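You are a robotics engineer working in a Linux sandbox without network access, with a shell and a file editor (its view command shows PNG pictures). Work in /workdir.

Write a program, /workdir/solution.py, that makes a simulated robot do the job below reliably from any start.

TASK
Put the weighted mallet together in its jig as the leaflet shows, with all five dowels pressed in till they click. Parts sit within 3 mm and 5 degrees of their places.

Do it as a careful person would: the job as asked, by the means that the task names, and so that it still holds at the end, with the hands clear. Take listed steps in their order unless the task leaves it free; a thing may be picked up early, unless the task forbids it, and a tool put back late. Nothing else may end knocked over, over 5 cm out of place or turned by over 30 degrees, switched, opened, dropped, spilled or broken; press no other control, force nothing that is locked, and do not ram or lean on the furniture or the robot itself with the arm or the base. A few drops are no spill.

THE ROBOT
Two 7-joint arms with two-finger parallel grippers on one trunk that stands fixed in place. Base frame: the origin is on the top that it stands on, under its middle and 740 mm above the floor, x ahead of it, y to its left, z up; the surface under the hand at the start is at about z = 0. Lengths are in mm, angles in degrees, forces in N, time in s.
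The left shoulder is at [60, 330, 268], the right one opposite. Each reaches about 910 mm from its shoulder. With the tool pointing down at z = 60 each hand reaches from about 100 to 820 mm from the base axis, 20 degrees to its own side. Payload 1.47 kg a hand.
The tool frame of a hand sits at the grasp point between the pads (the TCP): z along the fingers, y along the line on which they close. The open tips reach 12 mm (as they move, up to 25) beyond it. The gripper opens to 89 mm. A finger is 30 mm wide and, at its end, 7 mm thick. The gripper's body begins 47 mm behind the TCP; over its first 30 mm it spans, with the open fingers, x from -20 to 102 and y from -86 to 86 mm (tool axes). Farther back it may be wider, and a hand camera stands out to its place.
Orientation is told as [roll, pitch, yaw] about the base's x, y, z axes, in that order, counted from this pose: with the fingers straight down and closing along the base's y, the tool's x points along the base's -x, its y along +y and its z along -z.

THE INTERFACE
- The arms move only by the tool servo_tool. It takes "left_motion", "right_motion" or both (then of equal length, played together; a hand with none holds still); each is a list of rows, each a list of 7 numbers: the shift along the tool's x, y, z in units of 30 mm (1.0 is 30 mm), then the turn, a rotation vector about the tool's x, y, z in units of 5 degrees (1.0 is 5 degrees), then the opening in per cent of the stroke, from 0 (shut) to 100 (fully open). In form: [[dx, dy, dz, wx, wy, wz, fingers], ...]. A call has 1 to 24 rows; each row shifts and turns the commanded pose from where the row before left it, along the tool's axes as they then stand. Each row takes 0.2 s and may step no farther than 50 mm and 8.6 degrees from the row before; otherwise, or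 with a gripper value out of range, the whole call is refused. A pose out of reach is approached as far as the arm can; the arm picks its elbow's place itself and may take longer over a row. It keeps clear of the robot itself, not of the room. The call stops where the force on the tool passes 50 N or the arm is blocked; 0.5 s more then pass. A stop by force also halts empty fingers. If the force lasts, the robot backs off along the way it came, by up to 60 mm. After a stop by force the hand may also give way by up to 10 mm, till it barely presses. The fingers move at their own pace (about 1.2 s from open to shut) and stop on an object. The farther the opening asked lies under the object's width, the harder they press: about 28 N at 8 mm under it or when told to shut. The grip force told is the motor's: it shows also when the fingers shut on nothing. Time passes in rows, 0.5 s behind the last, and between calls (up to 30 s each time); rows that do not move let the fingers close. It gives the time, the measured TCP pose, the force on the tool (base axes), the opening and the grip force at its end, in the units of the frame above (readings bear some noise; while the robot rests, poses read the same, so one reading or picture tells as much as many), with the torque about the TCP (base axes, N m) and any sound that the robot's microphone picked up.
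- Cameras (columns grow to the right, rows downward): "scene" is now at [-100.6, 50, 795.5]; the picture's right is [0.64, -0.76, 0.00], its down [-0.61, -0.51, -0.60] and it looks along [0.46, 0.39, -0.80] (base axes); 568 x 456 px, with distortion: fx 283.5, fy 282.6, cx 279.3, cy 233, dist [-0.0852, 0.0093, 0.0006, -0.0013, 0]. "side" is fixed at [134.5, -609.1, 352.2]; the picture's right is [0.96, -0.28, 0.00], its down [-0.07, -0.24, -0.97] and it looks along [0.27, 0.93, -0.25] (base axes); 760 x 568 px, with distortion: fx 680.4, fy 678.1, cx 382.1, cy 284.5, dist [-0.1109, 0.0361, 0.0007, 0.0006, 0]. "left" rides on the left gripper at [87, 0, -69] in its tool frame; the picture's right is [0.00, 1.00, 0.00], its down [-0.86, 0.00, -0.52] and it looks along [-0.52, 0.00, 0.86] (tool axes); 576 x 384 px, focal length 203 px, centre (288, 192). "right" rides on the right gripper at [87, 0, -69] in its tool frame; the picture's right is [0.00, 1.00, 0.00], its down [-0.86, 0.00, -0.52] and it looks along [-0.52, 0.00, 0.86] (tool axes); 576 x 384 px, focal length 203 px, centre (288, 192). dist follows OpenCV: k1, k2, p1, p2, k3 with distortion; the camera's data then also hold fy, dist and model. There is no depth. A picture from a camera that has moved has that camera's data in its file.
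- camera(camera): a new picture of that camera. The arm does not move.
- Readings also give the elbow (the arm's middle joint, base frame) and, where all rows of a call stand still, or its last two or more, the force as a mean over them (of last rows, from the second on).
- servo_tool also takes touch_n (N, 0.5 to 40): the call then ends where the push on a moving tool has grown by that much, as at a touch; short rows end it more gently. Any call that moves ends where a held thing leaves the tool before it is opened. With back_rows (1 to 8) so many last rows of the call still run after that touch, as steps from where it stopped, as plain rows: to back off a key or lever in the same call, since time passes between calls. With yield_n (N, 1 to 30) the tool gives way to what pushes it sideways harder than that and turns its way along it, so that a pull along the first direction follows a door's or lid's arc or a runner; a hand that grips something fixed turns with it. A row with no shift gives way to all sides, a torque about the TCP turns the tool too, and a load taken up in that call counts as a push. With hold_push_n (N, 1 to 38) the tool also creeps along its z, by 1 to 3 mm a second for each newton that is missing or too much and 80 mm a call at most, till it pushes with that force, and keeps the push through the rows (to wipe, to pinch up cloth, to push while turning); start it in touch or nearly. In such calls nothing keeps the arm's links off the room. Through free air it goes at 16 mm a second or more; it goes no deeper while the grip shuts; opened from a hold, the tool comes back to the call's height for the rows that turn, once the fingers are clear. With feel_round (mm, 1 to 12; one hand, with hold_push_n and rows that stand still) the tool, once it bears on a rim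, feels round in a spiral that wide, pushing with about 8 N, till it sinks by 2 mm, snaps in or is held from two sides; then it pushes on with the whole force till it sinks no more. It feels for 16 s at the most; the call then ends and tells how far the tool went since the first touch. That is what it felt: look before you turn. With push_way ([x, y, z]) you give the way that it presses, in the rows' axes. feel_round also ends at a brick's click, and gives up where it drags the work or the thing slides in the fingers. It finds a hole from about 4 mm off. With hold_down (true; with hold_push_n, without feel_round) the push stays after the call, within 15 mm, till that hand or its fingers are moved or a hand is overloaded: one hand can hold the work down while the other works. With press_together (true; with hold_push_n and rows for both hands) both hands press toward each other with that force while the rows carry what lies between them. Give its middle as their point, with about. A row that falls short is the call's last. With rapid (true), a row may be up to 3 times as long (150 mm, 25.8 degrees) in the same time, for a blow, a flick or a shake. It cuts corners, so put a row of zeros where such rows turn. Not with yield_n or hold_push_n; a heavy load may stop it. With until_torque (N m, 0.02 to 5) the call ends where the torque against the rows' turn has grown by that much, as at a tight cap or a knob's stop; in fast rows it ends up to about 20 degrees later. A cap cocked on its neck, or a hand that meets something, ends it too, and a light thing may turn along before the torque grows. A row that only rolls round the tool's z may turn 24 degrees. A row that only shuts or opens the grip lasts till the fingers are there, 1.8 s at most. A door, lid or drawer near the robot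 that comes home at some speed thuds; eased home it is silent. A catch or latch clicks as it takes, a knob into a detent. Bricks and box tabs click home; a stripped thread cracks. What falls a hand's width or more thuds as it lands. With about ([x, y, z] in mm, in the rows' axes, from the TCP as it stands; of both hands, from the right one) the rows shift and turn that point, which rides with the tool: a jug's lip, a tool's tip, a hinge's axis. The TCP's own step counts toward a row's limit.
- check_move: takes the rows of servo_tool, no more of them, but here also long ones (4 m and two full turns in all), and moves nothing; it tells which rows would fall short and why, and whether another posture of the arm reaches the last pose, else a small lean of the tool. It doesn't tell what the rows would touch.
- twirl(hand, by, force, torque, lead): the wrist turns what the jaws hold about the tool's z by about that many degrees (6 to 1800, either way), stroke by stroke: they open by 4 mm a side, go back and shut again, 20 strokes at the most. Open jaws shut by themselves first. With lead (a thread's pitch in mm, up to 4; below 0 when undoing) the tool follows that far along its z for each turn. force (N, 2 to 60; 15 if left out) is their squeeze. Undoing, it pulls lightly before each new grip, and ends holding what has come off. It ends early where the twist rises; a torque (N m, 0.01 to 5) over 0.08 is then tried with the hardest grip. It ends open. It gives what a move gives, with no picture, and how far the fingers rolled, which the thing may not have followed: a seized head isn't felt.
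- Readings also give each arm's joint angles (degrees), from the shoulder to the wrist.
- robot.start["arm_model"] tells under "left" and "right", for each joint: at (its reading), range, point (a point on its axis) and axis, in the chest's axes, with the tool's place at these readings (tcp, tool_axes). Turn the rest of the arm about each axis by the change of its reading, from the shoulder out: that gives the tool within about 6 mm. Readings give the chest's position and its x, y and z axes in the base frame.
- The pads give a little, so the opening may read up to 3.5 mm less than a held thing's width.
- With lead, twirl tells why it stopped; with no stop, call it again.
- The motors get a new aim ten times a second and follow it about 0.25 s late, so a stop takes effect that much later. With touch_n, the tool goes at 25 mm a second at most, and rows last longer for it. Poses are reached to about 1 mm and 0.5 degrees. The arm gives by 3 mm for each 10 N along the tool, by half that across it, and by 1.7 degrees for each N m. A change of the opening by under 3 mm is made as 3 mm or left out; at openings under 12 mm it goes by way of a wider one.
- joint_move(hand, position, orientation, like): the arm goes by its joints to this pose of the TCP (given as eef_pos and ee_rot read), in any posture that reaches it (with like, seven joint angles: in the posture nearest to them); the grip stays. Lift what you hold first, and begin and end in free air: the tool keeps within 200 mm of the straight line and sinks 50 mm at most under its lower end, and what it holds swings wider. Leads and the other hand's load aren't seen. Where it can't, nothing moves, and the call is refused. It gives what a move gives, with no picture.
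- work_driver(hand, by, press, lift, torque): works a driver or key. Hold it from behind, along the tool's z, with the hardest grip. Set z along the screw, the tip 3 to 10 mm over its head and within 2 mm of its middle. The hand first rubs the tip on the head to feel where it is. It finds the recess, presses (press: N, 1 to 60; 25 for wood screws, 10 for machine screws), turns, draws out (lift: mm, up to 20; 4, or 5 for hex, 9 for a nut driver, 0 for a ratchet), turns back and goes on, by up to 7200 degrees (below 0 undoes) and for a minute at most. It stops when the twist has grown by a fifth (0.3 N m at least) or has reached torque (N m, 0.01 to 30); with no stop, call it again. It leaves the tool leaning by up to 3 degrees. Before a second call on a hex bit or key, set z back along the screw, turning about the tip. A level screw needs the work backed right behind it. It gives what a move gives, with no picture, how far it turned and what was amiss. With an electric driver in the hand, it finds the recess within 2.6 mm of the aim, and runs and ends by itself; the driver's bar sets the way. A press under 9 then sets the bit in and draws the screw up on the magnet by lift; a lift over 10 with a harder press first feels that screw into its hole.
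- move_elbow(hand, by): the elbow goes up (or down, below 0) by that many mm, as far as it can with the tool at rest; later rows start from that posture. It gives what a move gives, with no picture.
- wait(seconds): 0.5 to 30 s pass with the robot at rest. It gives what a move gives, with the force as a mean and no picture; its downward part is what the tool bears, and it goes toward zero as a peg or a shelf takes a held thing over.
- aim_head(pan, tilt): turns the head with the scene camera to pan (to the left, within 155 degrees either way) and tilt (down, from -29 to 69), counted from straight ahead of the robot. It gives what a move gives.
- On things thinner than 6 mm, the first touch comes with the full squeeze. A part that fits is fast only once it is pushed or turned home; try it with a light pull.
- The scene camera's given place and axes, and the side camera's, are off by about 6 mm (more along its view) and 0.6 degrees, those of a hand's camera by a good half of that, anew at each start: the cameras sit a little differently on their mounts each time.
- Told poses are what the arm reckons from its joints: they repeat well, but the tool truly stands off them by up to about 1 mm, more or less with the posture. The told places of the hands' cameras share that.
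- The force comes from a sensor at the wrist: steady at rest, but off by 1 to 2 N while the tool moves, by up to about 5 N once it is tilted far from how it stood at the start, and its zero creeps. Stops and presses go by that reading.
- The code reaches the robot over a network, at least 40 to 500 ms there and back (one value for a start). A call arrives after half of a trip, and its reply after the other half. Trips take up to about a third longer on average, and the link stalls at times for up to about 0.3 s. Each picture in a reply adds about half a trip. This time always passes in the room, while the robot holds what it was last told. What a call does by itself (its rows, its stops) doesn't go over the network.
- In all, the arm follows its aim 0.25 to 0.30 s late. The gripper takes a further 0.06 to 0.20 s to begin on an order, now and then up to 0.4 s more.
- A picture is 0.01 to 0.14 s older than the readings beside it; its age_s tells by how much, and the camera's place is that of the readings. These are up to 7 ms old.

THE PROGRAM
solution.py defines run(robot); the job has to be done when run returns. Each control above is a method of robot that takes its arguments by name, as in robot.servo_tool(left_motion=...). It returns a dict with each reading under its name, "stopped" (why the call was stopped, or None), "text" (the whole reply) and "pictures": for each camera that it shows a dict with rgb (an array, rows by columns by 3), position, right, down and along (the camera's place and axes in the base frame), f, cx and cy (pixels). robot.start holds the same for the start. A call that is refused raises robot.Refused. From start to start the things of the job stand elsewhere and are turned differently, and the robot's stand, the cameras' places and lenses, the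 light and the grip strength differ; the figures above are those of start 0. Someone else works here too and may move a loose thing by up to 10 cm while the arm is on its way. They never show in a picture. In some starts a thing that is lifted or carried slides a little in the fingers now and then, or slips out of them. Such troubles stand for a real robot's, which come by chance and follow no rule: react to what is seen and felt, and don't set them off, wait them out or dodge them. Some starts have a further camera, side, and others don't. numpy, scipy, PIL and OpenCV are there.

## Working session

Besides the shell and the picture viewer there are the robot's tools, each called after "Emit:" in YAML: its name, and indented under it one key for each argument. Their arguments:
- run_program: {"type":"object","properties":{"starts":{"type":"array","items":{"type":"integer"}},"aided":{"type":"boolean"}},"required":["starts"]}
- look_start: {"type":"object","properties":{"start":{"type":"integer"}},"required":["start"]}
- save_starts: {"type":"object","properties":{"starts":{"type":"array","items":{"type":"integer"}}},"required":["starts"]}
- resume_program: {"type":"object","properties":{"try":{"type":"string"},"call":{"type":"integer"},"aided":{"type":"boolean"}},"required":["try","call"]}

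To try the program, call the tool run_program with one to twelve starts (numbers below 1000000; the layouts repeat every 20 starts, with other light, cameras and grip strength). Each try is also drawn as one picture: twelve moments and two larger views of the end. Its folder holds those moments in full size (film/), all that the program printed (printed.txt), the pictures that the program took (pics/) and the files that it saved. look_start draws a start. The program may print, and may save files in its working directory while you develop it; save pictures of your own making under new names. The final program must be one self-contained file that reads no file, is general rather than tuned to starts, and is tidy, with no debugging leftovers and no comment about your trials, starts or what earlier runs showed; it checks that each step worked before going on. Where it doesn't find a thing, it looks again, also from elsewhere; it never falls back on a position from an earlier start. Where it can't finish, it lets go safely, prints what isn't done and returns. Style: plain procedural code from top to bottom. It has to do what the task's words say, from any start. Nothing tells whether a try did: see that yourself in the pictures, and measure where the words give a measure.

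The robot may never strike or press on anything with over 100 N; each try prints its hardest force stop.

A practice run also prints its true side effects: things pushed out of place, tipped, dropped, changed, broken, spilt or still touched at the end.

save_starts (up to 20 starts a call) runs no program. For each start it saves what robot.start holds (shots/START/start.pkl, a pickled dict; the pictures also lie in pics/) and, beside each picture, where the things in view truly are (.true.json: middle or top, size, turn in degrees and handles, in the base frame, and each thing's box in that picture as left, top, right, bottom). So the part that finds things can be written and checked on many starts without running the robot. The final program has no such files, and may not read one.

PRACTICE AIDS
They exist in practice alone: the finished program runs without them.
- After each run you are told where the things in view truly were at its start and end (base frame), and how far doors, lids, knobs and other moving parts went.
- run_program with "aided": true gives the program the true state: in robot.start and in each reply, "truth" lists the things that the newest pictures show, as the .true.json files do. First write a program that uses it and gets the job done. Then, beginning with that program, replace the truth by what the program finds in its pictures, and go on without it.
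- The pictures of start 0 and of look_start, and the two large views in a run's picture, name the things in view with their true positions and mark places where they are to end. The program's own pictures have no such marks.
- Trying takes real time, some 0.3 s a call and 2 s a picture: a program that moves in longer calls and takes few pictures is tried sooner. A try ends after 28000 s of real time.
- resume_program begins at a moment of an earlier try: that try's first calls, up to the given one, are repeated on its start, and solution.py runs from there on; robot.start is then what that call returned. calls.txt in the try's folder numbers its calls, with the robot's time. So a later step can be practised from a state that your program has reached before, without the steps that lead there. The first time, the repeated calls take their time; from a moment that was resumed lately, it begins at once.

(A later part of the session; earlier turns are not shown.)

View /workdir/v/a.png

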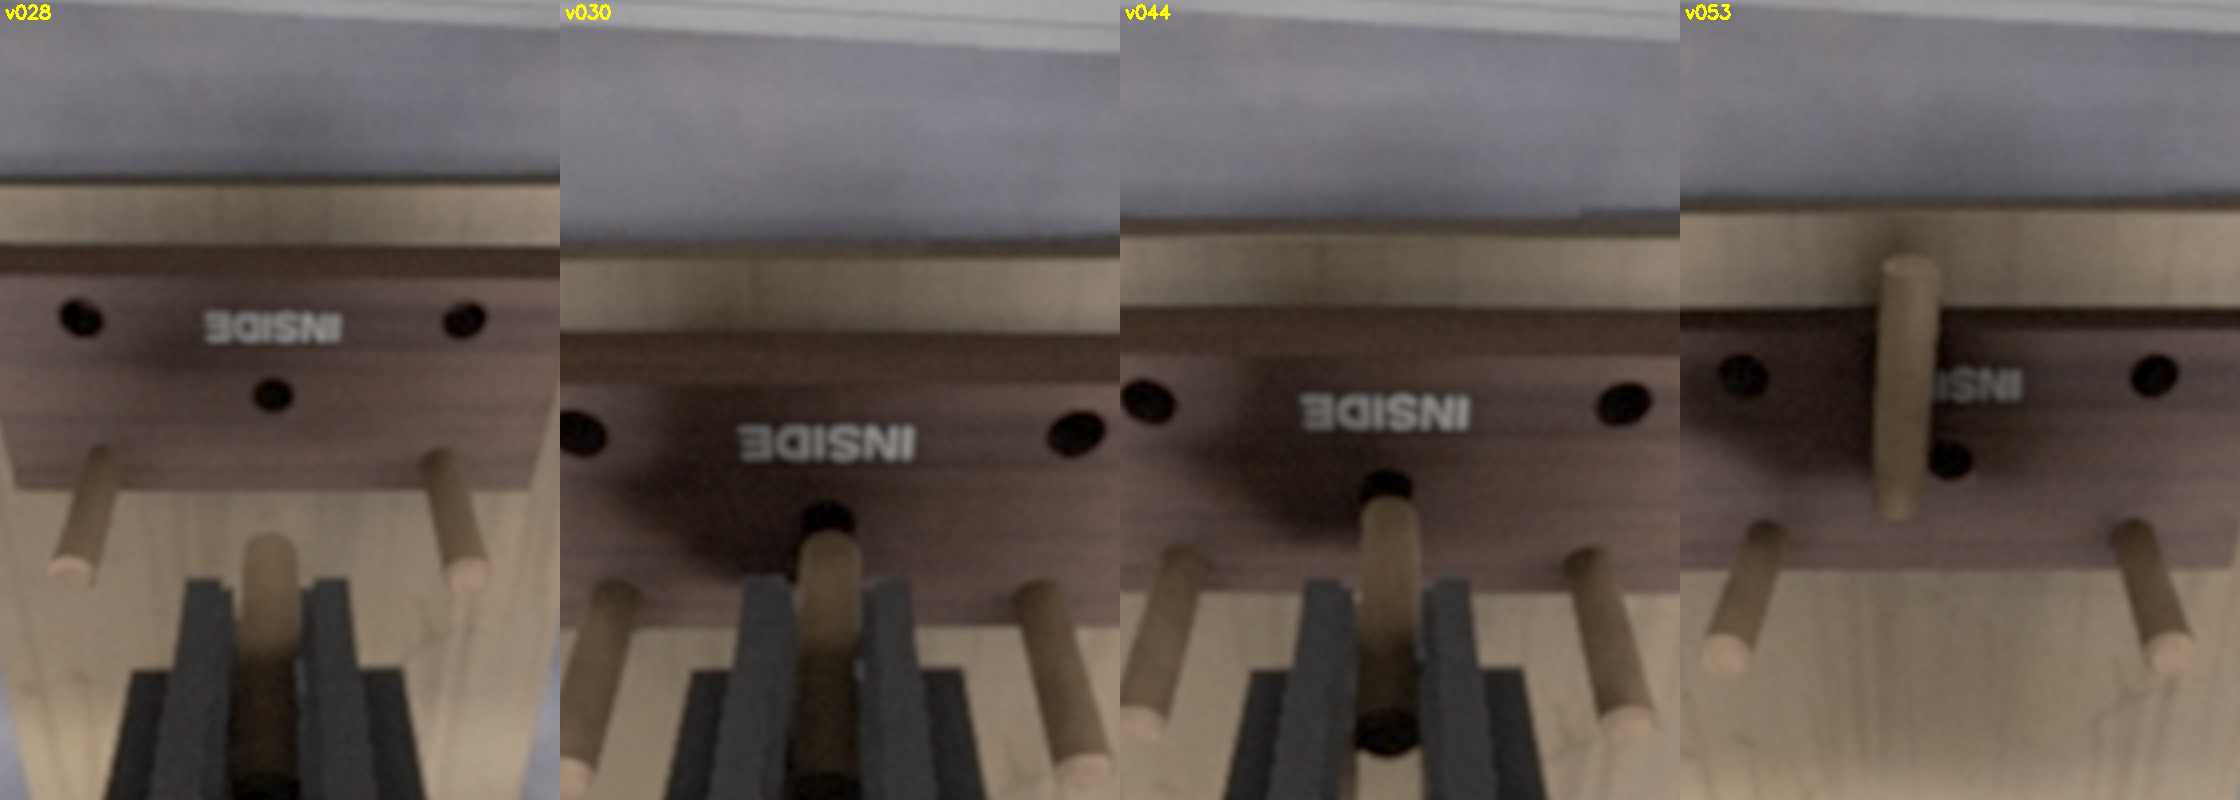

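```bash
cd /workdir && for f in runs/03[0-4]_*/log.txt; do grep -v "look \|jm " $f | awk -v f=$(echo $f | sed 's/runs.//; s/.log.txt//; s/_start/ /') '/^  grip/{t=""} /servo/{if(t=="")t=$4; if($0~/FEEL/)t=t" F:"substr($0,index($0,"hand):")+7,12)} /lowered False/{print f, "touch z",t, "->", $4,$6,$8}'; done | grep -v "032 731\|034 1126" | tr '\n' ';'; echo; grep -h "FEEL" runs/03[0-4]_*/log.txt | sed 's/.*hand): //' | sort | uniq -c; cat runs/03[1-4]_*/log.txt | grep -v "look \|jm " | awk '/^  grip/{t=""} /servo/{if(t=="")t=$4} /lowered.*release 5/{print (t==""?"none":int(t))}' | sort | uniq -c | tr '\n' ';'
```

```text
      1     servo [434.0, 142.4, 63.0] aim [434.7, 141.2, 76.3] F [-0.6, -3.0, 9.3] gap 9.6 snap FEEL 
      1     servo [485.3, 108.9, 62.9] aim [484.2, 108.8, 71.5] F [-3.3, -0.2, 8.5] gap 10.0 snap FEEL 
    127 it sank and bears again, or is held from
      1 70;     18 71;     21 72;      2 73;      2 74;     17 75;     44 76;     10 77;      4 81;      1 83;      1 85;      1 89;awk: fatal: cannot open file `/^  grip/{t=""} /servo/{if(t=="")t=$4; if($0~/FEEL/)t=t" F:"substr($0,index($0,"hand):")+7,12)} /lowered False/{print f, "touch z",t, "->", $4,$6,$8}' for reading: No such file or directory
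awk: fatal: cannot open file `/^  grip/{t=""} /servo/{if(t=="")t=$4; if($0~/FEEL/)t=t" F:"substr($0,index($0,"hand):")+7,12)} /lowered False/{print f, "touch z",t, "->", $4,$6,$8}' for reading: No such file or directory
awk: fatal: cannot open file `/^  grip/{t=""} /servo/{if(t=="")t=$4; if($0~/FEEL/)t=t" F:"substr($0,index($0,"hand):")+7,12)} /lowered False/{print f, "touch z",t, "->", $4,$6,$8}' for reading: No such file or directory
awk: fatal: cannot open file `/^  grip/{t=""} /servo/{if(t=="")t=$4; if($0~/FEEL/)t=t" F:"substr($0,index($0,"hand):")+7,12)} /lowered False/{print f, "touch z",t, "->", $4,$6,$8}' for reading: No such file or directory
awk: fatal: cannot open file `/^  grip/{t=""} /servo/{if(t=="")t=$4; if($0~/FEEL/)t=t" F:"substr($0,index($0,"hand):")+7,12)} /lowered False/{print f, "touch z",t, "->", $4,$6,$8}' for reading: No such file or directory
awk: fatal: cannot open file `/^  grip/{t=""} /servo/{if(t=="")t=$4; if($0~/FEEL/)t=t" F:"substr($0,index($0,"hand):")+7,12)} /lowered False/{print f, "touch z",t, "->", $4,$6,$8}' for reading: No such file or directory
awk: fatal: cannot open file `/^  grip/{t=""} /servo/{if(t=="")t=$4; if($0~/FEEL/)t=t" F:"substr($0,index($0,"hand):")+7,12)} /lowered False/{print f, "touch z",t, "->", $4,$6,$8}' for reading: No such file or directory
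awk: fatal: cannot open file `/^  grip/{t=""} /servo/{if(t=="")t=$4; if($0~/FEEL/)t=t" F:"substr($0,index($0,"hand):")+7,12)} /lowered False/{print f, "touch z",t, "->", $4,$6,$8}' for reading: No such file or directory
awk: fatal: cannot open file `/^  grip/{t=""} /servo/{if(t=="")t=$4; if($0~/FEEL/)t=t" F:"substr($0,index($0,"hand):")+7,12)} /lowered False/{print f, "touch z",t, "->", $4,$6,$8}' for reading: No such file or directory
awk: fatal: cannot open file `/^  grip/{t=""} /servo/{if(t=="")t=$4; if($0~/FEEL/)t=t" F:"substr($0,index($0,"hand):")+7,12)} /lowered False/{print f, "touch z",t, "->", $4,$6,$8}' for reading: No such file or directory
awk: fatal: cannot open file `/^  grip/{t=""} /servo/{if(t=="")t=$4; if($0~/FEEL/)t=t" F:"substr($0,index($0,"hand):")+7,12)} /lowered False/{print f, "touch z",t, "->", $4,$6,$8}' for reading: No such file or directory
awk: fatal: cannot open file `/^  grip/{t=""} /servo/{if(t=="")t=$4; if($0~/FEEL/)t=t" F:"substr($0,index($0,"hand):")+7,12)} /lowered False/{print f, "touch z",t, "->", $4,$6,$8}' for reading: No such file or directory
awk: fatal: cannot open file `/^  grip/{t=""} /servo/{if(t=="")t=$4; if($0~/FEEL/)t=t" F:"substr($0,index($0,"hand):")+7,12)} /lowered False/{print f, "touch z",t, "->", $4,$6,$8}' for reading: No such file or directory
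awk: fatal: cannot open file `/^  grip/{t=""} /servo/{if(t=="")t=$4; if($0~/FEEL/)t=t" F:"substr($0,index($0,"hand):")+7,12)} /lowered False/{print f, "touch z",t, "->", $4,$6,$8}' for reading: No such file or directory
awk: fatal: cannot open file `/^  grip/{t=""} /servo/{if(t=="")t=$4; if($0~/FEEL/)t=t" F:"substr($0,index($0,"hand):")+7,12)} /lowered False/{print f, "touch z",t, "->", $4,$6,$8}' for reading: No such file or directory
awk: fatal: cannot open file `/^  grip/{t=""} /servo/{if(t=="")t=$4; if($0~/FEEL/)t=t" F:"substr($0,index($0,"hand):")+7,12)} /lowered False/{print f, "touch z",t, "->", $4,$6,$8}' for reading: No such file or directory
awk: fatal: cannot open file `/^  grip/{t=""} /servo/{if(t=="")t=$4; if($0~/FEEL/)t=t" F:"substr($0,index($0,"hand):")+7,12)} /lowered False/{print f, "touch z",t, "->", $4,$6,$8}' for reading: No such file or directory
awk: fatal: cannot open file `/^  grip/{t=""} /servo/{if(t=="")t=$4; if($0~/FEEL/)t=t" F:"substr($0,index($0,"hand):")+7,12)} /lowered False/{print f, "touch z",t, "->", $4,$6,$8}' for reading: No such file or directory
awk: fatal: cannot open file `/^  grip/{t=""} /servo/{if(t=="")t=$4; if($0~/FEEL/)t=t" F:"substr($0,index($0,"hand):")+7,12)} /lowered False/{print f, "touch z",t, "->", $4,$6,$8}' for reading: No such file or directory
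awk: fatal: cannot open file `/^  grip/{t=""} /servo/{if(t=="")t=$4; if($0~/FEEL/)t=t" F:"substr($0,index($0,"hand):")+7,12)} /lowered False/{print f, "touch z",t, "->", $4,$6,$8}' for reading: No such file or directory
awk: fatal: cannot open file `/^  grip/{t=""} /servo/{if(t=="")t=$4; if($0~/FEEL/)t=t" F:"substr($0,index($0,"hand):")+7,12)} /lowered False/{print f, "touch z",t, "->", $4,$6,$8}' for reading: No such file or directory
awk: fatal: cannot open file `/^  grip/{t=""} /servo/{if(t=="")t=$4; if($0~/FEEL/)t=t" F:"substr($0,index($0,"hand):")+7,12)} /lowered False/{print f, "touch z",t, "->", $4,$6,$8}' for reading: No such file or directory
awk: fatal: cannot open file `/^  grip/{t=""} /servo/{if(t=="")t=$4; if($0~/FEEL/)t=t" F:"substr($0,index($0,"hand):")+7,12)} /lowered False/{print f, "touch z",t, "->", $4,$6,$8}' for reading: No such file or directory
awk: fatal: cannot open file `/^  grip/{t=""} /servo/{if(t=="")t=$4; if($0~/FEEL/)t=t" F:"substr($0,index($0,"hand):")+7,12)} /lowered False/{print f, "touch z",t, "->", $4,$6,$8}' for reading: No such file or directory
awk: fatal: cannot open file `/^  grip/{t=""} /servo/{if(t=="")t=$4; if($0~/FEEL/)t=t" F:"substr($0,index($0,"hand):")+7,12)} /lowered False/{print f, "touch z",t, "->", $4,$6,$8}' for reading: No such file or directory
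awk: fatal: cannot open file `/^  grip/{t=""} /servo/{if(t=="")t=$4; if($0~/FEEL/)t=t" F:"substr($0,index($0,"hand):")+7,12)} /lowered False/{print f, "touch z",t, "->", $4,$6,$8}' for reading: No such file or directory
awk: fatal: cannot open file `/^  grip/{t=""} /servo/{if(t=="")t=$4; if($0~/FEEL/)t=t" F:"substr($0,index($0,"hand):")+7,12)} /lowered False/{print f, "touch z",t, "->", $4,$6,$8}' for reading: No such file or directory
```

```bash
cd /workdir && wc -l src/p*.py && grep -n "^def " src/p4.py && cat mk.sh
```

```text
  396 src/p1.py
  480 src/p2.py
  311 src/p3.py
  538 src/p4.py
 1725 total
5:def site_at(frame, spins, entry=0.0, release=0.0, resting=shift(), final=False):
10:def pose_at(site, height):
14:def site_of(step):
27:def empty_rack_holes():
32:def spare_sites(part, stances, goal=None):
50:def closings_on(part):
62:def holds_on(part, tilts):
88:def grip_of(part, tool):
94:def hand_fits(tool, gaps, solids, grow=0.0):
102:def hover_over(tool):
106:def is_over(hand, tool, wrist):
113:def reaches(hand, tool, solids, wrist, barred):
124:def setting_for(hand, part, grip, width, sites, solids, wrist, barred):
141:def plan_move(hand, part, sites, tilts):
173:def slid(point, way, twist):
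178:def plan_drag(part):
207:def next_move(part, site):
230:def line_up_over(part, site):
257:def note_miss(part, plan):
264:def pick_up(part, plan, view):
285:def drag(part, plan, view):
302:def measure_grip(view):
315:def height_over(part, site):
321:def aim_at(hand, site):
336:def lower_into(hand, site):
354:def centre_on(hand, line):
365:def let_go(hand):
372:def put_down(hand, site):
398:def press(part, site, force):
417:def inspect(part, site, known_there):
431:def in_place(part, site):
440:def make_fast(part, site):
456:def free_hands():
476:def do_step(steps):
507:def begin(robot):
522:def run(robot):
#!/bin/sh
# mk.sh [extra files]: dev build;  mk.sh final: clean build
cd /workdir
if [ "$1" = final ]; then cat src/p1.py src/p2.py src/p3.py src/p4.py > solution.py; else cat src/p1.py src/p2.py src/p3.py src/p4.py src/tail.py "$@" > solution.py; fi
python -m py_compile solution.py && wc -l solution.py
```

```bash
cd /workdir && cat src/p4.py
```

```text
# ---------------------------------------------------------------- Choosing a hold and a place

def site_at(frame, spins, entry=0.0, release=0.0, resting=shift(), final=False):
    """A place for a part: its seat, the turns it may take, and how high above that it meets the work and is let go."""
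    return dict(frame=frame, spins=spins, entry=entry, release=release, resting=resting, final=final)


def pose_at(site, height):
    return site['frame'] @ shift(z=height) @ site['resting']


def site_of(step):
    """The step's place: in the jig for the first cheek, in its block for a weight, else on that cheek as it lies."""
    kind, x, y, seat, entry, release = step
    frame, cheek = jig_pose(), all_of('marked cheek')[0]
    if kind != 'marked cheek':
        skew = (heading_of(cheek['pose'][:3, 0]) - heading_of(frame[:3, 0]) + 90) % 180 - 90
        frame = shift(*cheek['pose'][:2, 3] - frame[:2, 3]) @ frame @ turn(z=0 if kind == 'handle' else skew)
    frame = frame @ shift(x, y, seat)
    if kind == 'weight':
        frame[:2, 3] = min((block['pose'][:2, 3] for block in all_of('block')), key=lambda xy: np.linalg.norm(xy - frame[:2, 3]))
    return site_at(frame, range(0, 360, KINDS[kind].get('period', 15)), entry - seat, release - seat, final=True)


def empty_rack_holes():
    sites = [site_at(all_of('rack')[0]['pose'] @ shift(x, y, 4), [0], 16) for x, y in RACK_HOLES]
    return [site for site in sites if not any(in_place(dowel, site) for dowel in all_of('dowel') if not dowel.get('lost'))]


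def spare_sites(part, stances, goal=None):
    """Free places to set a part down, turned by one of the stances: on the jig's plate, or where parts have lain.

    With a goal, only those from which the left hand can take the part on to it.
    Where the fingers stand out under a squat part, they let it go a little above the place.
    """
    kind, solids = part['kind'], solids_of(others_than())
    frames = [jig_pose() @ shift(-110, y, 16) for y in (0, -54, 54)] + [shift(*spot) for spot in robot_state['spots']]
    sites = [site_at(frame, range(0, 360, 45), resting=resting_pose(kind, stance)) for frame in frames for stance in stances
             if clearances(carried(frame, [(0, 0, 22)]), solids).min() > 15]
    for site in sites if goal else []:
        period = KINDS[kind].get('period', 1)
        onward = {spin: plan_move('left', dict(kind=kind, pose=site['frame'] @ turn(z=spin) @ site['resting']), [goal], (0,))
                  for spin in {spin % period for spin in site['spins']}}
        site['spins'] = [spin for spin in site['spins'] if onward[spin % period]]
    return [dict(site, release=height) for height in ((0,) if kind == 'dowel' else (0, 6, 13)) for site in sites]


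def closings_on(part):
    """The lines along which the fingers may close on a part as it lies: direction, width and a point."""
    spec, pose = KINDS[part['kind']], part['pose']
    if not is_round(part):
        size, point = np.ptp(spec['corners'], axis=0), carried(pose, (spec.get('hold', 0), 0, spec['middle'][2]))
        return [(pose[:3, axis], size[axis], point) for axis in range(3) if size[axis] < STROKE - 20]
    axis, middle = pose[:3, 2], middle_of(part)
    if abs(axis[2]) > 0.9:
        return [(unit(np.cross(axis, turn(z=a)[:3, 0])), 2 * spec['radius'], middle) for a in range(0, 180, 15)]
    return [(unit(np.cross(axis, (0, 0, 1))), 2 * spec['radius'], middle), (axis, spec['boxes'][0][5], middle)]


def holds_on(part, tilts):
    """Ways to hold a part as it lies: a cost, the tool's pose and the width between the pads."""
    axis, holds = part['pose'][:3, 2], []
    for (closing, width, point), sign in itertools.product(closings_on(part), (1, -1)):
        if abs(closing[2]) > 0.6:
            continue
        frame = shift(*point)
        ahead = unit(np.cross(sign * closing, (0, 0, -1)))
        frame[:3, :3] = np.c_[ahead, sign * closing, np.cross(ahead, sign * closing)]
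        if abs(axis @ closing) < 0.5:
            frame = frame @ turn(y=(heading_of((axis @ frame[:3, 2], axis @ ahead)) + 45) % 90 - 45)
        corners = carried(inverse(frame) @ part['pose'], KINDS[part['kind']]['corners'])
        top, height, extent = corners[:, 2].min(), np.ptp(corners[:, 2]), np.clip(np.ptp(corners[:, 0]) / 2, 16, 65)
        least = height / 2 + 2 if is_round(part) and abs(axis[2]) <= 0.9 and height < 25 else 7
        depths = ((28, 20) if height > 40 else (15,)) + (12, 9.5, 7)
        depths = sorted({min(depth, height - 1.3) for depth in depths}, reverse=True)
        for tilt, share, (rank, depth) in itertools.product(tilts, (0, 0.33, -0.33, 0.66, -0.66), enumerate(depths)):
            if depth >= least:
                corner = 15 * math.sin(math.radians(tilt))
                tool = (frame @ shift(share * extent + corner, 0, top + depth - abs(corner))
                        @ turn(y=tilt) @ shift(z=-fingertip(width)))
                cost = 6 * abs(share) + 1.2 * rank + abs(abs(tilt) - abs(tilts[0])) / 4 + abs(heading_of(tool[:3, 0])) / 150
                holds.append((cost, tool, width))
    return holds


def grip_of(part, tool):
    """The part's pose in this tool frame, counted with its top toward the hand."""
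    grip, middle = inverse(tool) @ part['pose'], KINDS[part['kind']]['middle']
    return grip @ shift(*middle) @ turn(x=180) @ shift(*-middle) if grip[2, 2] > 0.01 else grip


def hand_fits(tool, gaps, solids, grow=0.0):
    points = carried(tool, np.vstack([hand_points(gap, grow) for gap in gaps]))
    if points[:, 2].min() < 0.8:
        return False
    solids = solids_near(solids, carried(tool, (20, 0, -75)), 160)
    return all(clearances(points[first::5], solids).min() > 0.8 for first in range(5))


def hover_over(tool):
    return raised(shift(z=65) @ tool, hand_points(STROKE), CARRY_HEIGHT + 3)


def is_over(hand, tool, wrist):
    """Whether the hand hovers over this pose, with its wrist on that side."""
    now = robot_state['aim'][hand]
    return (np.linalg.norm(tool[:2, 3] - now[:2, 3]) < 12 and abs(hover_over(tool)[2, 3] - now[2, 3]) < 12
            and side_of(joints_of(hand)) == wrist and np.linalg.norm(turn_between(tool, now)) < 12)


def reaches(hand, tool, solids, wrist, barred):
    """Whether the arm reaches this pose and the one above it; barred keeps the like of what it does not."""
    key = (wrist, *np.round(tool[:3, 3] / 50), *np.round(tool[:3, :2].ravel() * 8))
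    hover = hover_over(tool)
    if (key not in barred and hand_fits(hover, [STROKE], solids, 8)
            and posture_for(hand, [tool, hover], solids, wrist) is not None):
        return True
    barred.add(key)
    return False


def setting_for(hand, part, grip, width, sites, solids, wrist, barred):
    """The first of these sites, turned as is best, at which the hand can let go of a part so held; or None."""
    for site in sites:
        near, ways = solids_near(solids, site['frame'][:3, 3], 300), []
        for spin in site['spins']:
            turned = dict(site, frame=site['frame'] @ turn(z=spin))
            tool = pose_at(turned, site['release']) @ inverse(grip)
            if angle_between(tool[:3, 2], (0, 0, -1)) < (14 if site['final'] else 62):
                ways.append((abs(heading_of(tool[:3, 0]) - 5), tool, turned))
        for _, tool, turned in sorted(ways, key=lambda way: way[0]):
            body = carried(pose_at(turned, site['entry'] + 3), KINDS[part['kind']]['skin'])
            if (hand_fits(tool, [width, width + 12], near, 1.5) and clearances(body, near).min() > 1
                    and reaches(hand, tool, solids, wrist, barred)):
                return turned
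    return None


def plan_move(hand, part, sites, tilts):
    """The best way for this hand to take the part to one of the sites; or None."""
    solids, own = obstacles_for(hand, part), solids_of([part])
    near, settings, barred = solids_near(solids, middle_of(part), 300), {}, set()
    holds = [hold for hold in holds_on(part, tilts) if not any(
        np.linalg.norm(hold[1][:3, 3] - old[:3, 3]) < 7 and abs(hold[1][:3, 1] @ old[:3, 1]) > 0.9
        for old in part.get('failed', []))]
    postures = [(cost + 3 * abs(wrist) - 4 * is_over(hand, tool, wrist), number, wrist)
                for number, (cost, tool, _) in enumerate(holds) for wrist in (0, 1, -1)]
    options = [(cost + extra, number, wrist, spare, grow) for cost, number, wrist in postures
               for extra, spare, grow in ((0, 12, 6), (1, 11, 3), (3, 8, 1.5), (6, 5, 0))]
    ruled_out = set()
    for _, number, wrist, spare, grow in sorted(options):
        _, tool, width = holds[number]
        if (number, wrist) in ruled_out:
            continue
        ruled_out.add((number, wrist))
        grip = grip_of(part, tool)
        key = (wrist, *np.round(grip[:3, 2 if is_round(part) else 0:] * 5).ravel())
        if settings.get(key, True) is None:
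            continue
        if not hand_fits(tool, [width + 5], near):
            ruled_out.update({(number, 0), (number, 1), (number, -1)})
        elif not hand_fits(tool, [width + spare, width], near, grow) or not hand_fits(tool, [width + spare], own):
            ruled_out.remove((number, wrist))
        elif reaches(hand, tool, solids, wrist, barred):
            settings[key] = setting_for(hand, part, grip, width, sites, solids, wrist, barred)
            if settings[key]:
                return dict(hand=hand, tool=tool, wrist=wrist, width=width, spare=spare, site=settings[key])
    return None


def slid(point, way, twist):
    """The motion that twists a thing about the upright through this point and shifts it along the way."""
    return shift(*point + way) @ turn(z=twist) @ shift(*-point)


def plan_drag(part):
    """How the shut fingertips can slide or twist a part that no hold fits, so that it gets more room; or None."""
    solids, top = obstacles_for('left', part), middle_of(part)
    near, skin = solids_near(solids, top, 450), carried(part['pose'], KINDS[part['kind']]['skin'])
    while solid_distances(np.array([top]), solids_of([part])).min() < -0.2:
        top[2] += 0.5
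    _, hold, width = min(holds_on(part, (0,)), key=lambda hold: hold[0], default=(0, shift(*top) @ FINGERS_DOWN, 60))
    fingers, axis = carried(shift(z=8) @ hold, hand_points(width + 20)), part['pose'][:3, 2]
    least, room, ways = min(clearances(skin, near).min(), 0) - 1, clearances(fingers, near).min(), []
    slides = [(length, heading_of(jig_pose()[:3, 0]) + heading, 0)
              for length in (25, 50, 80, 120, 170) for heading in range(0, 360, 15)]
    for length, heading, twist in slides + [(0, heading_of(axis), twist) for twist in range(-80, 81, 10)]:
        way = length * turn(z=heading)[:3, 0]
        rolls = is_round(part) and abs(axis[2]) < 0.9 and abs(axis @ way) < 0.8 * length
        motions = [slid(top, way * share, twist * share) for share in np.linspace(1, 0, 15)]
        gain = min(clearances(carried(motions[0], fingers), near).min(), 8) - room
        if gain > 2 and not rolls and all(clearances(carried(motion, skin), near).min() > least for motion in motions):
            ways.append((length / 30 + abs(twist) / 40 - gain, heading, motions[::2]))
    ways = sorted(ways, key=lambda way: way[0])[:8]
    touches = [shift(), shift(y=4), shift(y=-4), shift(11), shift(-11), turn(y=-20) @ shift(-15), turn(y=-35) @ shift(-15)]
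    for (_, heading, motions), touch, spin in itertools.product(ways, touches, (0, 180, 90, -90)):
        tool = shift(*top) @ pointing_down(heading + spin) @ touch @ shift(z=-fingertip(0))
        passed = [motion @ tool for motion in motions]
        if (all(hand_fits(pose, [0], near) for pose in passed) and hand_fits(hover_over(tool), [STROKE], solids)
                and posture_for('left', passed + [hover_over(tool)], solids, 0) is not None):
            return dict(hand='left', tool=tool, wrist=0, motion=motions[0])
    return None


def next_move(part, site):
    """Straight to its place if that can be done; else to where the part can be taken better."""
    upright = abs(part['pose'][2, 2]) > 0.8
    across = np.array((1, 0, 0) if abs(part['pose'][2, 1]) > 0.7 and not is_round(part) else (0, 1, 0))
    hands = [hand for hand in SHOULDERS if part['refused'].count(hand) < 3]
    plan = plan_move('left', part, [site], (0, 10, -10)) if upright and 'left' in hands else None
    stopovers = [] if plan else spare_sites(part, [shift()], site)
    tilts = (0, 12, -12, 25, -25, 40, -40) if upright else (45, -45, 35, -35, 55, -55)
    for hand in hands:
        plan = plan or plan_move(hand, part, stopovers, tilts)
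        if not plan and not upright:
            leans = (90, -90) if is_round(part) else (38, -38)
            plan = plan_move(hand, part, spare_sites(part, [turn(*across * lean) for lean in leans]), (0, 15, -15, 30, -30))
    plan = plan or plan_drag(part)
    if not plan:
        part.update(failed=[], refused=[])
        doubt(part)
        raise Trouble(f"there is no way to take hold of the {part['kind']}")
    return plan


# ---------------------------------------------------------------- Handling

def line_up_over(part, site):
    """Brings a hand over the part and measures it from there; gives the plan and that view."""
    view = None
    for _ in range(5):
        plan = next_move(part, site)
        hand, hover = plan['hand'], hover_over(plan['tool'])
        if view and view['hand'] == hand and is_over(hand, plan['tool'], plan['wrist']):
            return plan, view
        park(OTHER[hand])
        if hand not in robot_state['calibrated']:
            calibrate(hand, fixture_views(hand), 0)
        try:
            travel(hand, hover, posture_for(hand, [plan['tool'], hover], obstacles_for(hand, part), plan['wrist']))
        except Refusal:
            part['failed'].append(plan['tool'])
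            part['refused'].append(hand)
            continue
        view = register(look(hand), middle_of(part))
        if not confirm(part, view):
            raise Trouble(f"the {part['kind']} is not where it was")
        for other in others_than(part):
            if other['kind'] in LOOSE_PARTS and not other.get('fixed') and solid_distances(
                    np.array([middle_of(part)]), solids_of([other])).min() < 90:
                fit([flat(other, 2, 2)], [view], (4, 2.5, 1.5))
    raise Trouble(f"the {part['kind']} does not keep its place")


def note_miss(part, plan):
    """Keeps a hold from being tried again; after every third miss the part is looked for anew."""
    part['failed'].append(plan['tool'])
    if len(part['failed']) % 3 == 0:
        doubt(part)


def pick_up(part, plan, view):
    hand, width = plan['hand'], plan['width']
    told = robot_state['aim'][hand] @ inverse(view['tool'])
    target = told @ plan['tool']
    set_gap(hand, width + plan['spare'])
    glide(hand, shift(z=45) @ target)
    glide(hand, target, 4, touch_n=5)
    if np.linalg.norm(tool_of(hand)[:3, 3] - target[:3, 3]) > 2.5:
        note_miss(part, plan)
        raise Trouble(f"the fingers did not get down to the {part['kind']}")
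    set_gap(hand, width - 8.5 if width > 21 else 0)
    if abs(gap_of(hand) - width) > 3:
        set_gap(hand, max(gap_of(hand) + 6, width + plan['spare']))
        note_miss(part, plan)
        raise Trouble(f"the fingers did not close on the {part['kind']}")
    grip = grip_of(part, inverse(told) @ robot_state['aim'][hand])
    robot_state['load'][hand] = {'thing': part, 'grip': grip, 'first grip': grip, 'width': width}
    part.update(failed=[], refused=[], stuck=False, clicks=robot_state['clicks'])
    rise(hand)


def drag(part, plan, view):
    """Slides or twists a part under the shut fingertips."""
    target = robot_state['aim']['left'] @ inverse(view['tool']) @ plan['tool']
    set_gap('left', 0)
    glide('left', shift(z=20) @ target)
    glide('left', shift(z=-4) @ target, 2, touch_n=3)
    part['lost'] = True
    if abs(tool_of('left')[2, 3] - target[2, 3]) < 3:
        end = robot_state['aim']['left'] @ inverse(plan['tool']) @ plan['motion'] @ plan['tool']
        glide('left', end, 6, hold_push_n=6, push_way=(-target[2, :3]).tolist())
        part['pose'] = plan['motion'] @ part['pose']
    else:
        doubt(part)
    robot_state['aim']['left'] = tool_of('left')
    glide('left', shift(z=15) @ robot_state['aim']['left'], 5)


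def measure_grip(view):
    """Measures how the held part sits in the fingers, where it may have slid or swung since it was taken."""
    load, tool, finds = load_of(view['hand']), view['tool'], []
    part, pads = load['thing'], shift(z=fingertip(load['width']) - 6)
    for slide, swing in itertools.product((0, 4, 8, 13), (0, 6, -6, 13, -13)):
        part['pose'] = tool @ shift(z=slide) @ pads @ turn(y=swing) @ inverse(pads) @ load['first grip']
        fit([(part, tool[:3, :3], (0.8, 0.4, 2.5, 0.3, 1.0, 0 if is_round(part) else 0.4))], [view], (4, 2.5, 1.5, 1.5))
        finds.append((support(part, [view])[0] - 0.1 * (slide != 0) - 0.1 * (swing != 0), part['pose']))
    score, part['pose'] = max(finds, key=lambda find: find[0])
    load['grip'] = inverse(tool) @ part['pose']
    return score


def height_over(part, site):
    """How high the part is above its seat."""
    middle = KINDS[part['kind']]['middle']
    return (carried(part['pose'], middle) - carried(pose_at(site, 0), middle))[2]


def aim_at(hand, site):
    """Brings the held part just above its place, by what the camera shows of both."""
    for _ in range(4):
        view = register(look(hand), site['frame'][:3, 3])
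        measure_grip(view)
        error = inverse(view['tool']) @ pose_at(site, site['entry'] + 7) @ inverse(load_of(hand)['grip'])
        lowest = pose_at(site, site['release'] + 3) @ inverse(load_of(hand)['grip'])
        if not hand_fits(lowest, [gap_of(hand)], surroundings(hand)):
            raise Trouble('the part has slid too far in the fingers')
        if glide(hand, robot_state['aim'][hand] @ error, 5, touch_n=6):
            raise Trouble('the part met something on the way to its place')
        if np.linalg.norm(error[:2, 3]) < 0.6 and abs(error[2, 3]) < 3:
            break


def lower_into(hand, site):
    """Lowers the held part to where it is let go, feeling for the way in if it meets a rim; says whether it is in."""
    part, still = load_of(hand)['thing'], [[0, 0, 0, 0, 0, 0, robot_state['opening'][hand]]] * 3
    for may_feel in (True, True, False):
        depth = height_over(part, site) - site['release'] + (3 if site['release'] == 0 else 0)
        glide(hand, shift(z=-depth) @ robot_state['aim'][hand], 2, touch_n=4)
        height = height_over(part, site)
        if height < site['release'] + 2.5 or height > site['entry'] + 4 or not may_feel:
            return height < max(site['release'] + 2.5, site['entry'] - 14)
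        felt = call('servo_tool', **{f'{hand}_motion': still}, hold_push_n=9, feel_round=3,
                    push_way=(-tool_of(hand)[2, :3]).tolist())
        robot_state['aim'][hand] = tool_of(hand)
        if 'sank' not in felt and height_over(part, site) > site['entry'] - 12:
            return False
        if height_over(part, site) < site['release'] + 1:
            return True


def centre_on(hand, line):
    """Takes a seated part back to the x and y of the TCP at which it was aimed, as the dowels have some play."""
    aims, seat = robot_state['aim'], tool_of(hand)[2, 3]
    for allowed in (1.0, 0.7, 0.7):
        if np.linalg.norm(line - tool_of(hand)[:2, 3]) < allowed:
            break
        glide(hand, shift(z=seat + 2.5 - aims[hand][2, 3]) @ aims[hand])
        glide(hand, shift(*line - tool_of(hand)[:2, 3]) @ aims[hand], 0.5, touch_n=7)
    glide(hand, shift(z=seat - aims[hand][2, 3]) @ aims[hand], 0.5, touch_n=3)


def let_go(hand):
    load = robot_state['load'].pop(hand)
    set_gap(hand, load['width'] + 12)
    glide(hand, robot_state['aim'][hand] @ shift(z=-30), 6)
    rise(hand)


def put_down(hand, site):
    part, grip = load_of(hand)['thing'], load_of(hand)['grip']
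    low = pose_at(site, site['release']) @ inverse(grip)
    hover = raised(pose_at(site, site['entry'] + 16) @ inverse(grip), outline_of(hand))
    travel(hand, hover, posture_for(hand, [low, hover], surroundings(hand), side_of(joints_of(hand))))
    if not site['final']:
        glide(hand, shift(z=20) @ low)
        glide(hand, shift(z=-3) @ low, 2, touch_n=2.5)
        let_go(hand)
        part.update(pose=pose_at(site, 0), lost=10 < tilt_of(site['resting']) < 80)
        return
    for _ in range(4):
        aim_at(hand, site)
        at_rest, line = reading(hand, 'contact_force'), tool_of(hand)[:2, 3]
        if lower_into(hand, site):
            if part['kind'] == 'dowel':
                push_down(hand, tool_of(hand)[2, 3] - height_over(part, site), 11, at_rest)
            elif site['release'] == 0:
                centre_on(hand, line)
            let_go(hand)
            part['pose'] = pose_at(site, 0)
            return
        glide(hand, shift(z=max(5.0, site['entry'] + 10 - height_over(part, site))) @ robot_state['aim'][hand], 5)
    raise Trouble(f"the {part['kind']} does not go into its place")


def press(part, site, force):
    """Presses on a part with the shut fingertips; gives how high they feel it to be above its seat."""
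    kind = part['kind']
    spot = (-22 if kind == 'handle' else 0, 0, KINDS[kind]['boxes'][0][5])
    top = carried(part['pose'], spot)
    target = shift(*top) @ pointing_down(0 if kind == 'dowel' else 90) @ shift(z=-fingertip(0))
    above = raised(target, hand_points(0), max(CARRY_HEIGHT, top[2] + 12))
    travel('left', above, posture_for('left', [target, above], surroundings('left'), 0))
    set_gap('left', 0)
    glide('left', above)
    at_rest, lowest = reading('left', 'contact_force'), shift(z=-height_over(part, site) - 6) @ target
    glide('left', lowest, 2, touch_n=3)
    push_down('left', lowest[2, 3], force, at_rest)
    height = tool_of('left')[2, 3] - fingertip(0) - carried(pose_at(site, 0), spot)[2]
    glide('left', shift(z=10) @ robot_state['aim']['left'], 5)
    rise('left')
    return height


def inspect(part, site, known_there):
    """Looks at a part that should be in its place, and measures how it sits there; gives the view."""
    set_gap('left', STROKE)
    over = raised(robot_state['aim']['left'], hand_points(STROKE), site['frame'][2, 3] + 85)
    glide('left', over)
    part['lost'] = True
    view = register(look('left'), site['frame'][:3, 3])
    score, part['pose'] = seated(part['kind'], site, [view])
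    if score < SURE and not known_there:
        raise Trouble(f"the {part['kind']} is not to be seen in its place")
    part['lost'] = False
    return view


def in_place(part, site):
    """Whether the part has entered its place, so that at most a push from above is wanting."""
    kind, pose = part['kind'], inverse(site['frame']) @ part['pose']
    period = KINDS[kind].get('period', 1)
    skew = (heading_of(pose[:3, 0]) + period / 2) % period - period / 2
    aside = np.linalg.norm((carried(pose, KINDS[kind]['middle']) - KINDS[kind]['middle'])[:2])
    return aside < 4 and abs(skew) < 4 and abs(pose[2, 2]) > 0.99 and height_over(part, site) < site['entry'] - 2


def make_fast(part, site):
    """Sees to it that the part sits all the way down, and that a dowel has clicked."""
    dowel = part['kind'] == 'dowel'
    for force in (28, 36, 42) if dowel else (0, 10, 18):
        clicked = robot_state['clicks'] > part['clicks']
        felt = force > 0 and -3 < press(part, site, 12 if dowel and clicked else force) < 2
        view = inspect(part, site, dowel and felt)
        down = felt or height_over(part, site) < 1.8
        if down and (not dowel or force > 40 or robot_state['clicks'] > part['clicks']):
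            part.update(pose=pose_at(site, 0), fixed=True)
            fit([flat(part, 0.8, 0.8)], [view], (3, 2, 1.5, 1.5))
            return
    part['stuck'] = True
    raise Trouble(f"the {part['kind']} does not sit in its place")


def free_hands():
    """Sets down whatever is held, and opens the hands up in the free air."""
    for hand in SHOULDERS:
        rise(hand)
        load = load_of(hand)
        if load:
            part, grip = load['thing'], load['grip']
            site = setting_for(hand, part, grip, load['width'], spare_sites(part, stances_of(part['kind'])),
                               surroundings(hand), side_of(joints_of(hand)), set())
            if site is None or load.get('awkward'):
                glide(hand, shift(z=-foot_of(part) - 3) @ robot_state['aim'][hand], 3, touch_n=4)
                let_go(hand)
            else:
                load['awkward'] = True
                put_down(hand, site)
            part['lost'] = True
        if gap_of(hand) < STROKE - 3:
            set_gap(hand, STROKE)


def do_step(steps):
    """Takes a part to its place in one of these steps, which are all of a kind; gives the step that is done.

    It tries again whenever something goes wrong.
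    """
    kind, sites = steps[0][0], [site_of(step) for step in steps]
    loose = [thing for thing in all_of(kind) if not thing.get('fixed')]
    part = min(loose, key=lambda thing: (bool(thing.get('lost')), middle_of(thing)[0]))
    part.update(clicks=robot_state['clicks'], failed=[], refused=[], doubted=[])
    for _ in range(16):
        try:
            free_hands()
            park('right')
            if part.get('lost'):
                seek(part, sites + (empty_rack_holes() if kind == 'dowel' else []))
            if part.get('stuck') or not any(in_place(part, site) for site in sites):
                plan, view = line_up_over(part, sites[0])
                if 'motion' in plan:
                    drag(part, plan, view)
                    continue
                pick_up(part, plan, view)
                put_down(plan['hand'], plan['site'])
            for step, site in zip(steps, sites):
                if in_place(part, site):
                    make_fast(part, site)
                    return step
        except Trouble as trouble:
            print(f'Trying again, as {trouble}.')
    raise Trouble(f'the {kind} could not be put in its place')


def begin(robot):
    robot_state.update({'robot': robot, 'reading': robot.start, 'clicks': 0, 'spots': [], 'calibrated': set()})
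    robot_state.update({name: {} for name in ('model', 'aim', 'opening', 'load', 'mount', 'grey', 'hand points')})
    things[:] = [dict(kind='trunk', pose=shift())]
    for hand, shoulder in SHOULDERS.items():
        model = {name: np.array(robot.start['arm_model'][hand][name], float)
                 for name in ('at', 'range', 'point', 'axis', 'tcp', 'tool_axes')}
        robot_state['model'][hand] = dict(model, axis=unit(model['axis']))
        robot_state['aim'][hand] = tool_of(hand)
        robot_state['opening'][hand] = 100.0
        robot_state['mount'][hand] = NOMINAL_MOUNT
        things.append(dict(kind='column', pose=shift(*shoulder[:2])))
    prepare_models()


def run(robot):
    begin(robot)
    to_do = list(STEPS)
    try:
        survey()
        while to_do:
            to_do.remove(do_step([step for step in to_do if step[0] == to_do[0][0]]))
        print('The mallet is put together.')
    except Trouble as trouble:
        print(f'Giving up, as {trouble}. Not in place:', ', '.join(step[0] for step in to_do))
    for _ in range(3):
        try:
            free_hands()
            rise('left', 200)
            return
        except Trouble as trouble:
            print(f'The hands are not clear yet, as {trouble}.')
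```

```bash
cd /workdir && sed -n 1,140p src/p1.py
```

```text
"""Puts the weighted mallet together in its jig.

The left hand assembles; the right hand only fetches what the left cannot reach. Parts are
found and measured by fitting their edges in the pictures of the hand cameras.
Poses are 4x4 matrices in the base frame, lengths are in mm and angles in degrees.
"""
import itertools
import math

import cv2
import numpy as np
from scipy import fft, ndimage
from scipy.sparse.csgraph import dijkstra
from scipy.spatial import ConvexHull
from scipy.spatial.transform import Rotation

# ---------------------------------------------------------------- The kit and the room

DOWEL_HOLES = [(-19.5, 41), (-19.5, -41), (0, 0), (19.5, 41), (19.5, -41)]
RACK_HOLES = [(-72, 22), (-36, -22), (0, 22), (36, -22), (72, 22)]
CHEEK = dict(boxes=[(-29, 29, -65, 65, 0, 18)], holes=[(x, y, 5.2) for x, y in DOWEL_HOLES], period=180)

# A thing's frame lies in its underside and is turned as the thing sits in the jig.
# boxes: x0, x1, y0, y1, z0, z1; holes: x, y, radius, in the top of the first box;
# pocket: half its width and length, and its floor; period: the turn that leaves the thing the same;
# turns: how a fixture may stand; hold: the x at which it is best held; eased: how much its edges are taken off;
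# hue: log(red / green) and log(green / blue) against the table's, and their spreads;
# vivid: how much more a find counts if it has this telling hue.
KINDS = {
    'jig': dict(boxes=[(-225, 48, -85, 85, 0, 16), (-210, -185, -17.5, 17.5, 16, 26),
                       (-210, -185, 17.5, 40, 16, 32), (-210, -185, -40, -17.5, 16, 32)],
                holes=[(x, y, 3.7) for x in (-213, 39) for y in (-75, 75)], pocket=(30, 66, 8),
                turns=(-15, 15), hue=(0.14, 0.29, 0.08, 0.1)),
    'rack': dict(boxes=[(-88, 88, -36, 36, 0, 20)], holes=[(x, y, 5.5) for x, y in RACK_HOLES],
                 turns=(-15, 15), hue=(0.18, 0.29, 0.08, 0.1)),
    'marked cheek': dict(CHEEK, hue=(0.25, 0.18, 0.1, 0.08)),
    'red cheek': dict(CHEEK, hue=(0.66, 0.2, 0.18, 0.12)),
    'handle': dict(boxes=[(-35.5, 35.5, -16, 16, 0, 22), (-224, -35.5, -16, 16, 0, 22)], holes=[(0, 0, 5.5)],
                   bevels=[0, 5], period=360, hold=-88, hue=(0.11, 0.27, 0.08, 0.1)),
    'block': dict(boxes=[(-29, 29, -24, 24, 0, 22)], holes=[(-19.5, 0, 5.5), (0, 0, 10.5), (19.5, 0, 5.5)],
                  eased=0.3, period=180, hue=(0.11, 0.28, 0.08, 0.1)),
    'weight': dict(boxes=[(-10, 10, -10, 10, 0, 21)], radius=10, chamfer=1.5, holes=[(0, 0, 8.7)],
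                   hue=(0.25, 1.0, 0.13, 0.29), vivid=1.4),
    'dowel': dict(boxes=[(-5, 5, -5, 5, 0, 54)], radius=5, chamfer=1.5, hue=(0.24, 0.36, 0.09, 0.11)),
    'leaflet': dict(boxes=[(-6, 150, -222, 222, 0, 336)]),
    'wall': dict(boxes=[(-1500, 1500, 0, 300, -100, 1500)]),
    'column': dict(boxes=[(-52, 52, -52, 52, 0, 200), (-64, 64, -64, 64, 0, 16)], radius=52),
    'trunk': dict(boxes=[(-45, 45, -45, 45, 0, 900)], radius=45),
    'link': dict(radius=95),
}
LEAFLET_LEAN = 36
FIXTURES = ['jig', 'rack']
LOOSE_PARTS = ['marked cheek', 'red cheek', 'handle', 'block', 'block', 'weight', 'weight']

# The leaflet's steps: the part, its x and y in the jig, and the heights of its underside
# when seated, where it first meets the work, and where the fingers let it go.
STEPS = ([('marked cheek', 0, 0, 8, 16, 12)]
         + [('dowel', x, y, 12, 26, 17) for x, y in DOWEL_HOLES]
         + [('handle', 0, 0, 26, 66, 26)]
         + [('block', 0, y, 26, 66, 26) for y in (41, -41)]
         + [('weight', 0, y, 26, 48, 40) for y in (41, -41)]
         + [('red cheek', 0, 0, 48, 66, 48)])

SHOULDERS = {'left': np.array([60.0, 330.0, 268.0]), 'right': np.array([60.0, -330.0, 268.0])}
OTHER = {'left': 'right', 'right': 'left'}
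STROKE = 88.7
CARRY_HEIGHT = 82
CLUTTER_HEIGHT = 45
TRAVEL_ROOM = (25, 12, 45)
SURE = 0.3
CERTAIN = 0.45
PLAIN = 0.6

robot_state = {}
things = []
chance = np.random.default_rng(0)


class Trouble(Exception):
    """Something did not go as it should; the step can be tried again."""


class Refusal(Trouble):
    """A move cannot be made; nothing has gone wrong by it."""


# ---------------------------------------------------------------- Geometry

def shift(x=0.0, y=0.0, z=0.0):
    pose = np.eye(4)
    pose[:3, 3] = x, y, z
    return pose


def turn(x=0.0, y=0.0, z=0.0):
    """The pose that turns by this rotation vector."""
    pose = np.eye(4)
    pose[:3, :3] = cv2.Rodrigues(np.radians([x, y, z]))[0]
    return pose


def inverse(pose):
    back = np.eye(4)
    back[:3, :3] = pose[:3, :3].T
    back[:3, 3] = -pose[:3, 3] @ pose[:3, :3]
    return back


def carried(pose, points):
    return np.asarray(points, float) @ pose[:3, :3].T + pose[:3, 3]


def unit(vectors):
    return vectors / (np.linalg.norm(vectors, axis=-1, keepdims=True) + 1e-12)


def angle_between(a, b):
    return math.degrees(math.acos(np.clip(unit(np.asarray(a, float)) @ unit(np.asarray(b, float)), -1, 1)))


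def turn_between(a, b):
    """The rotation vector from pose a to pose b, in the axes of a."""
    return Rotation.from_matrix(a[:3, :3].T @ b[:3, :3]).as_rotvec(degrees=True)


def tilt_of(pose):
    return angle_between(pose[:3, 2], (0, 0, 1))


def heading_of(vector):
    return math.degrees(math.atan2(vector[1], vector[0]))


FINGERS_DOWN = turn(y=180)


def pointing_down(heading):
    """The fingers straight down, with the camera on the side of this heading."""
    return turn(z=heading + 180) @ FINGERS_DOWN
```

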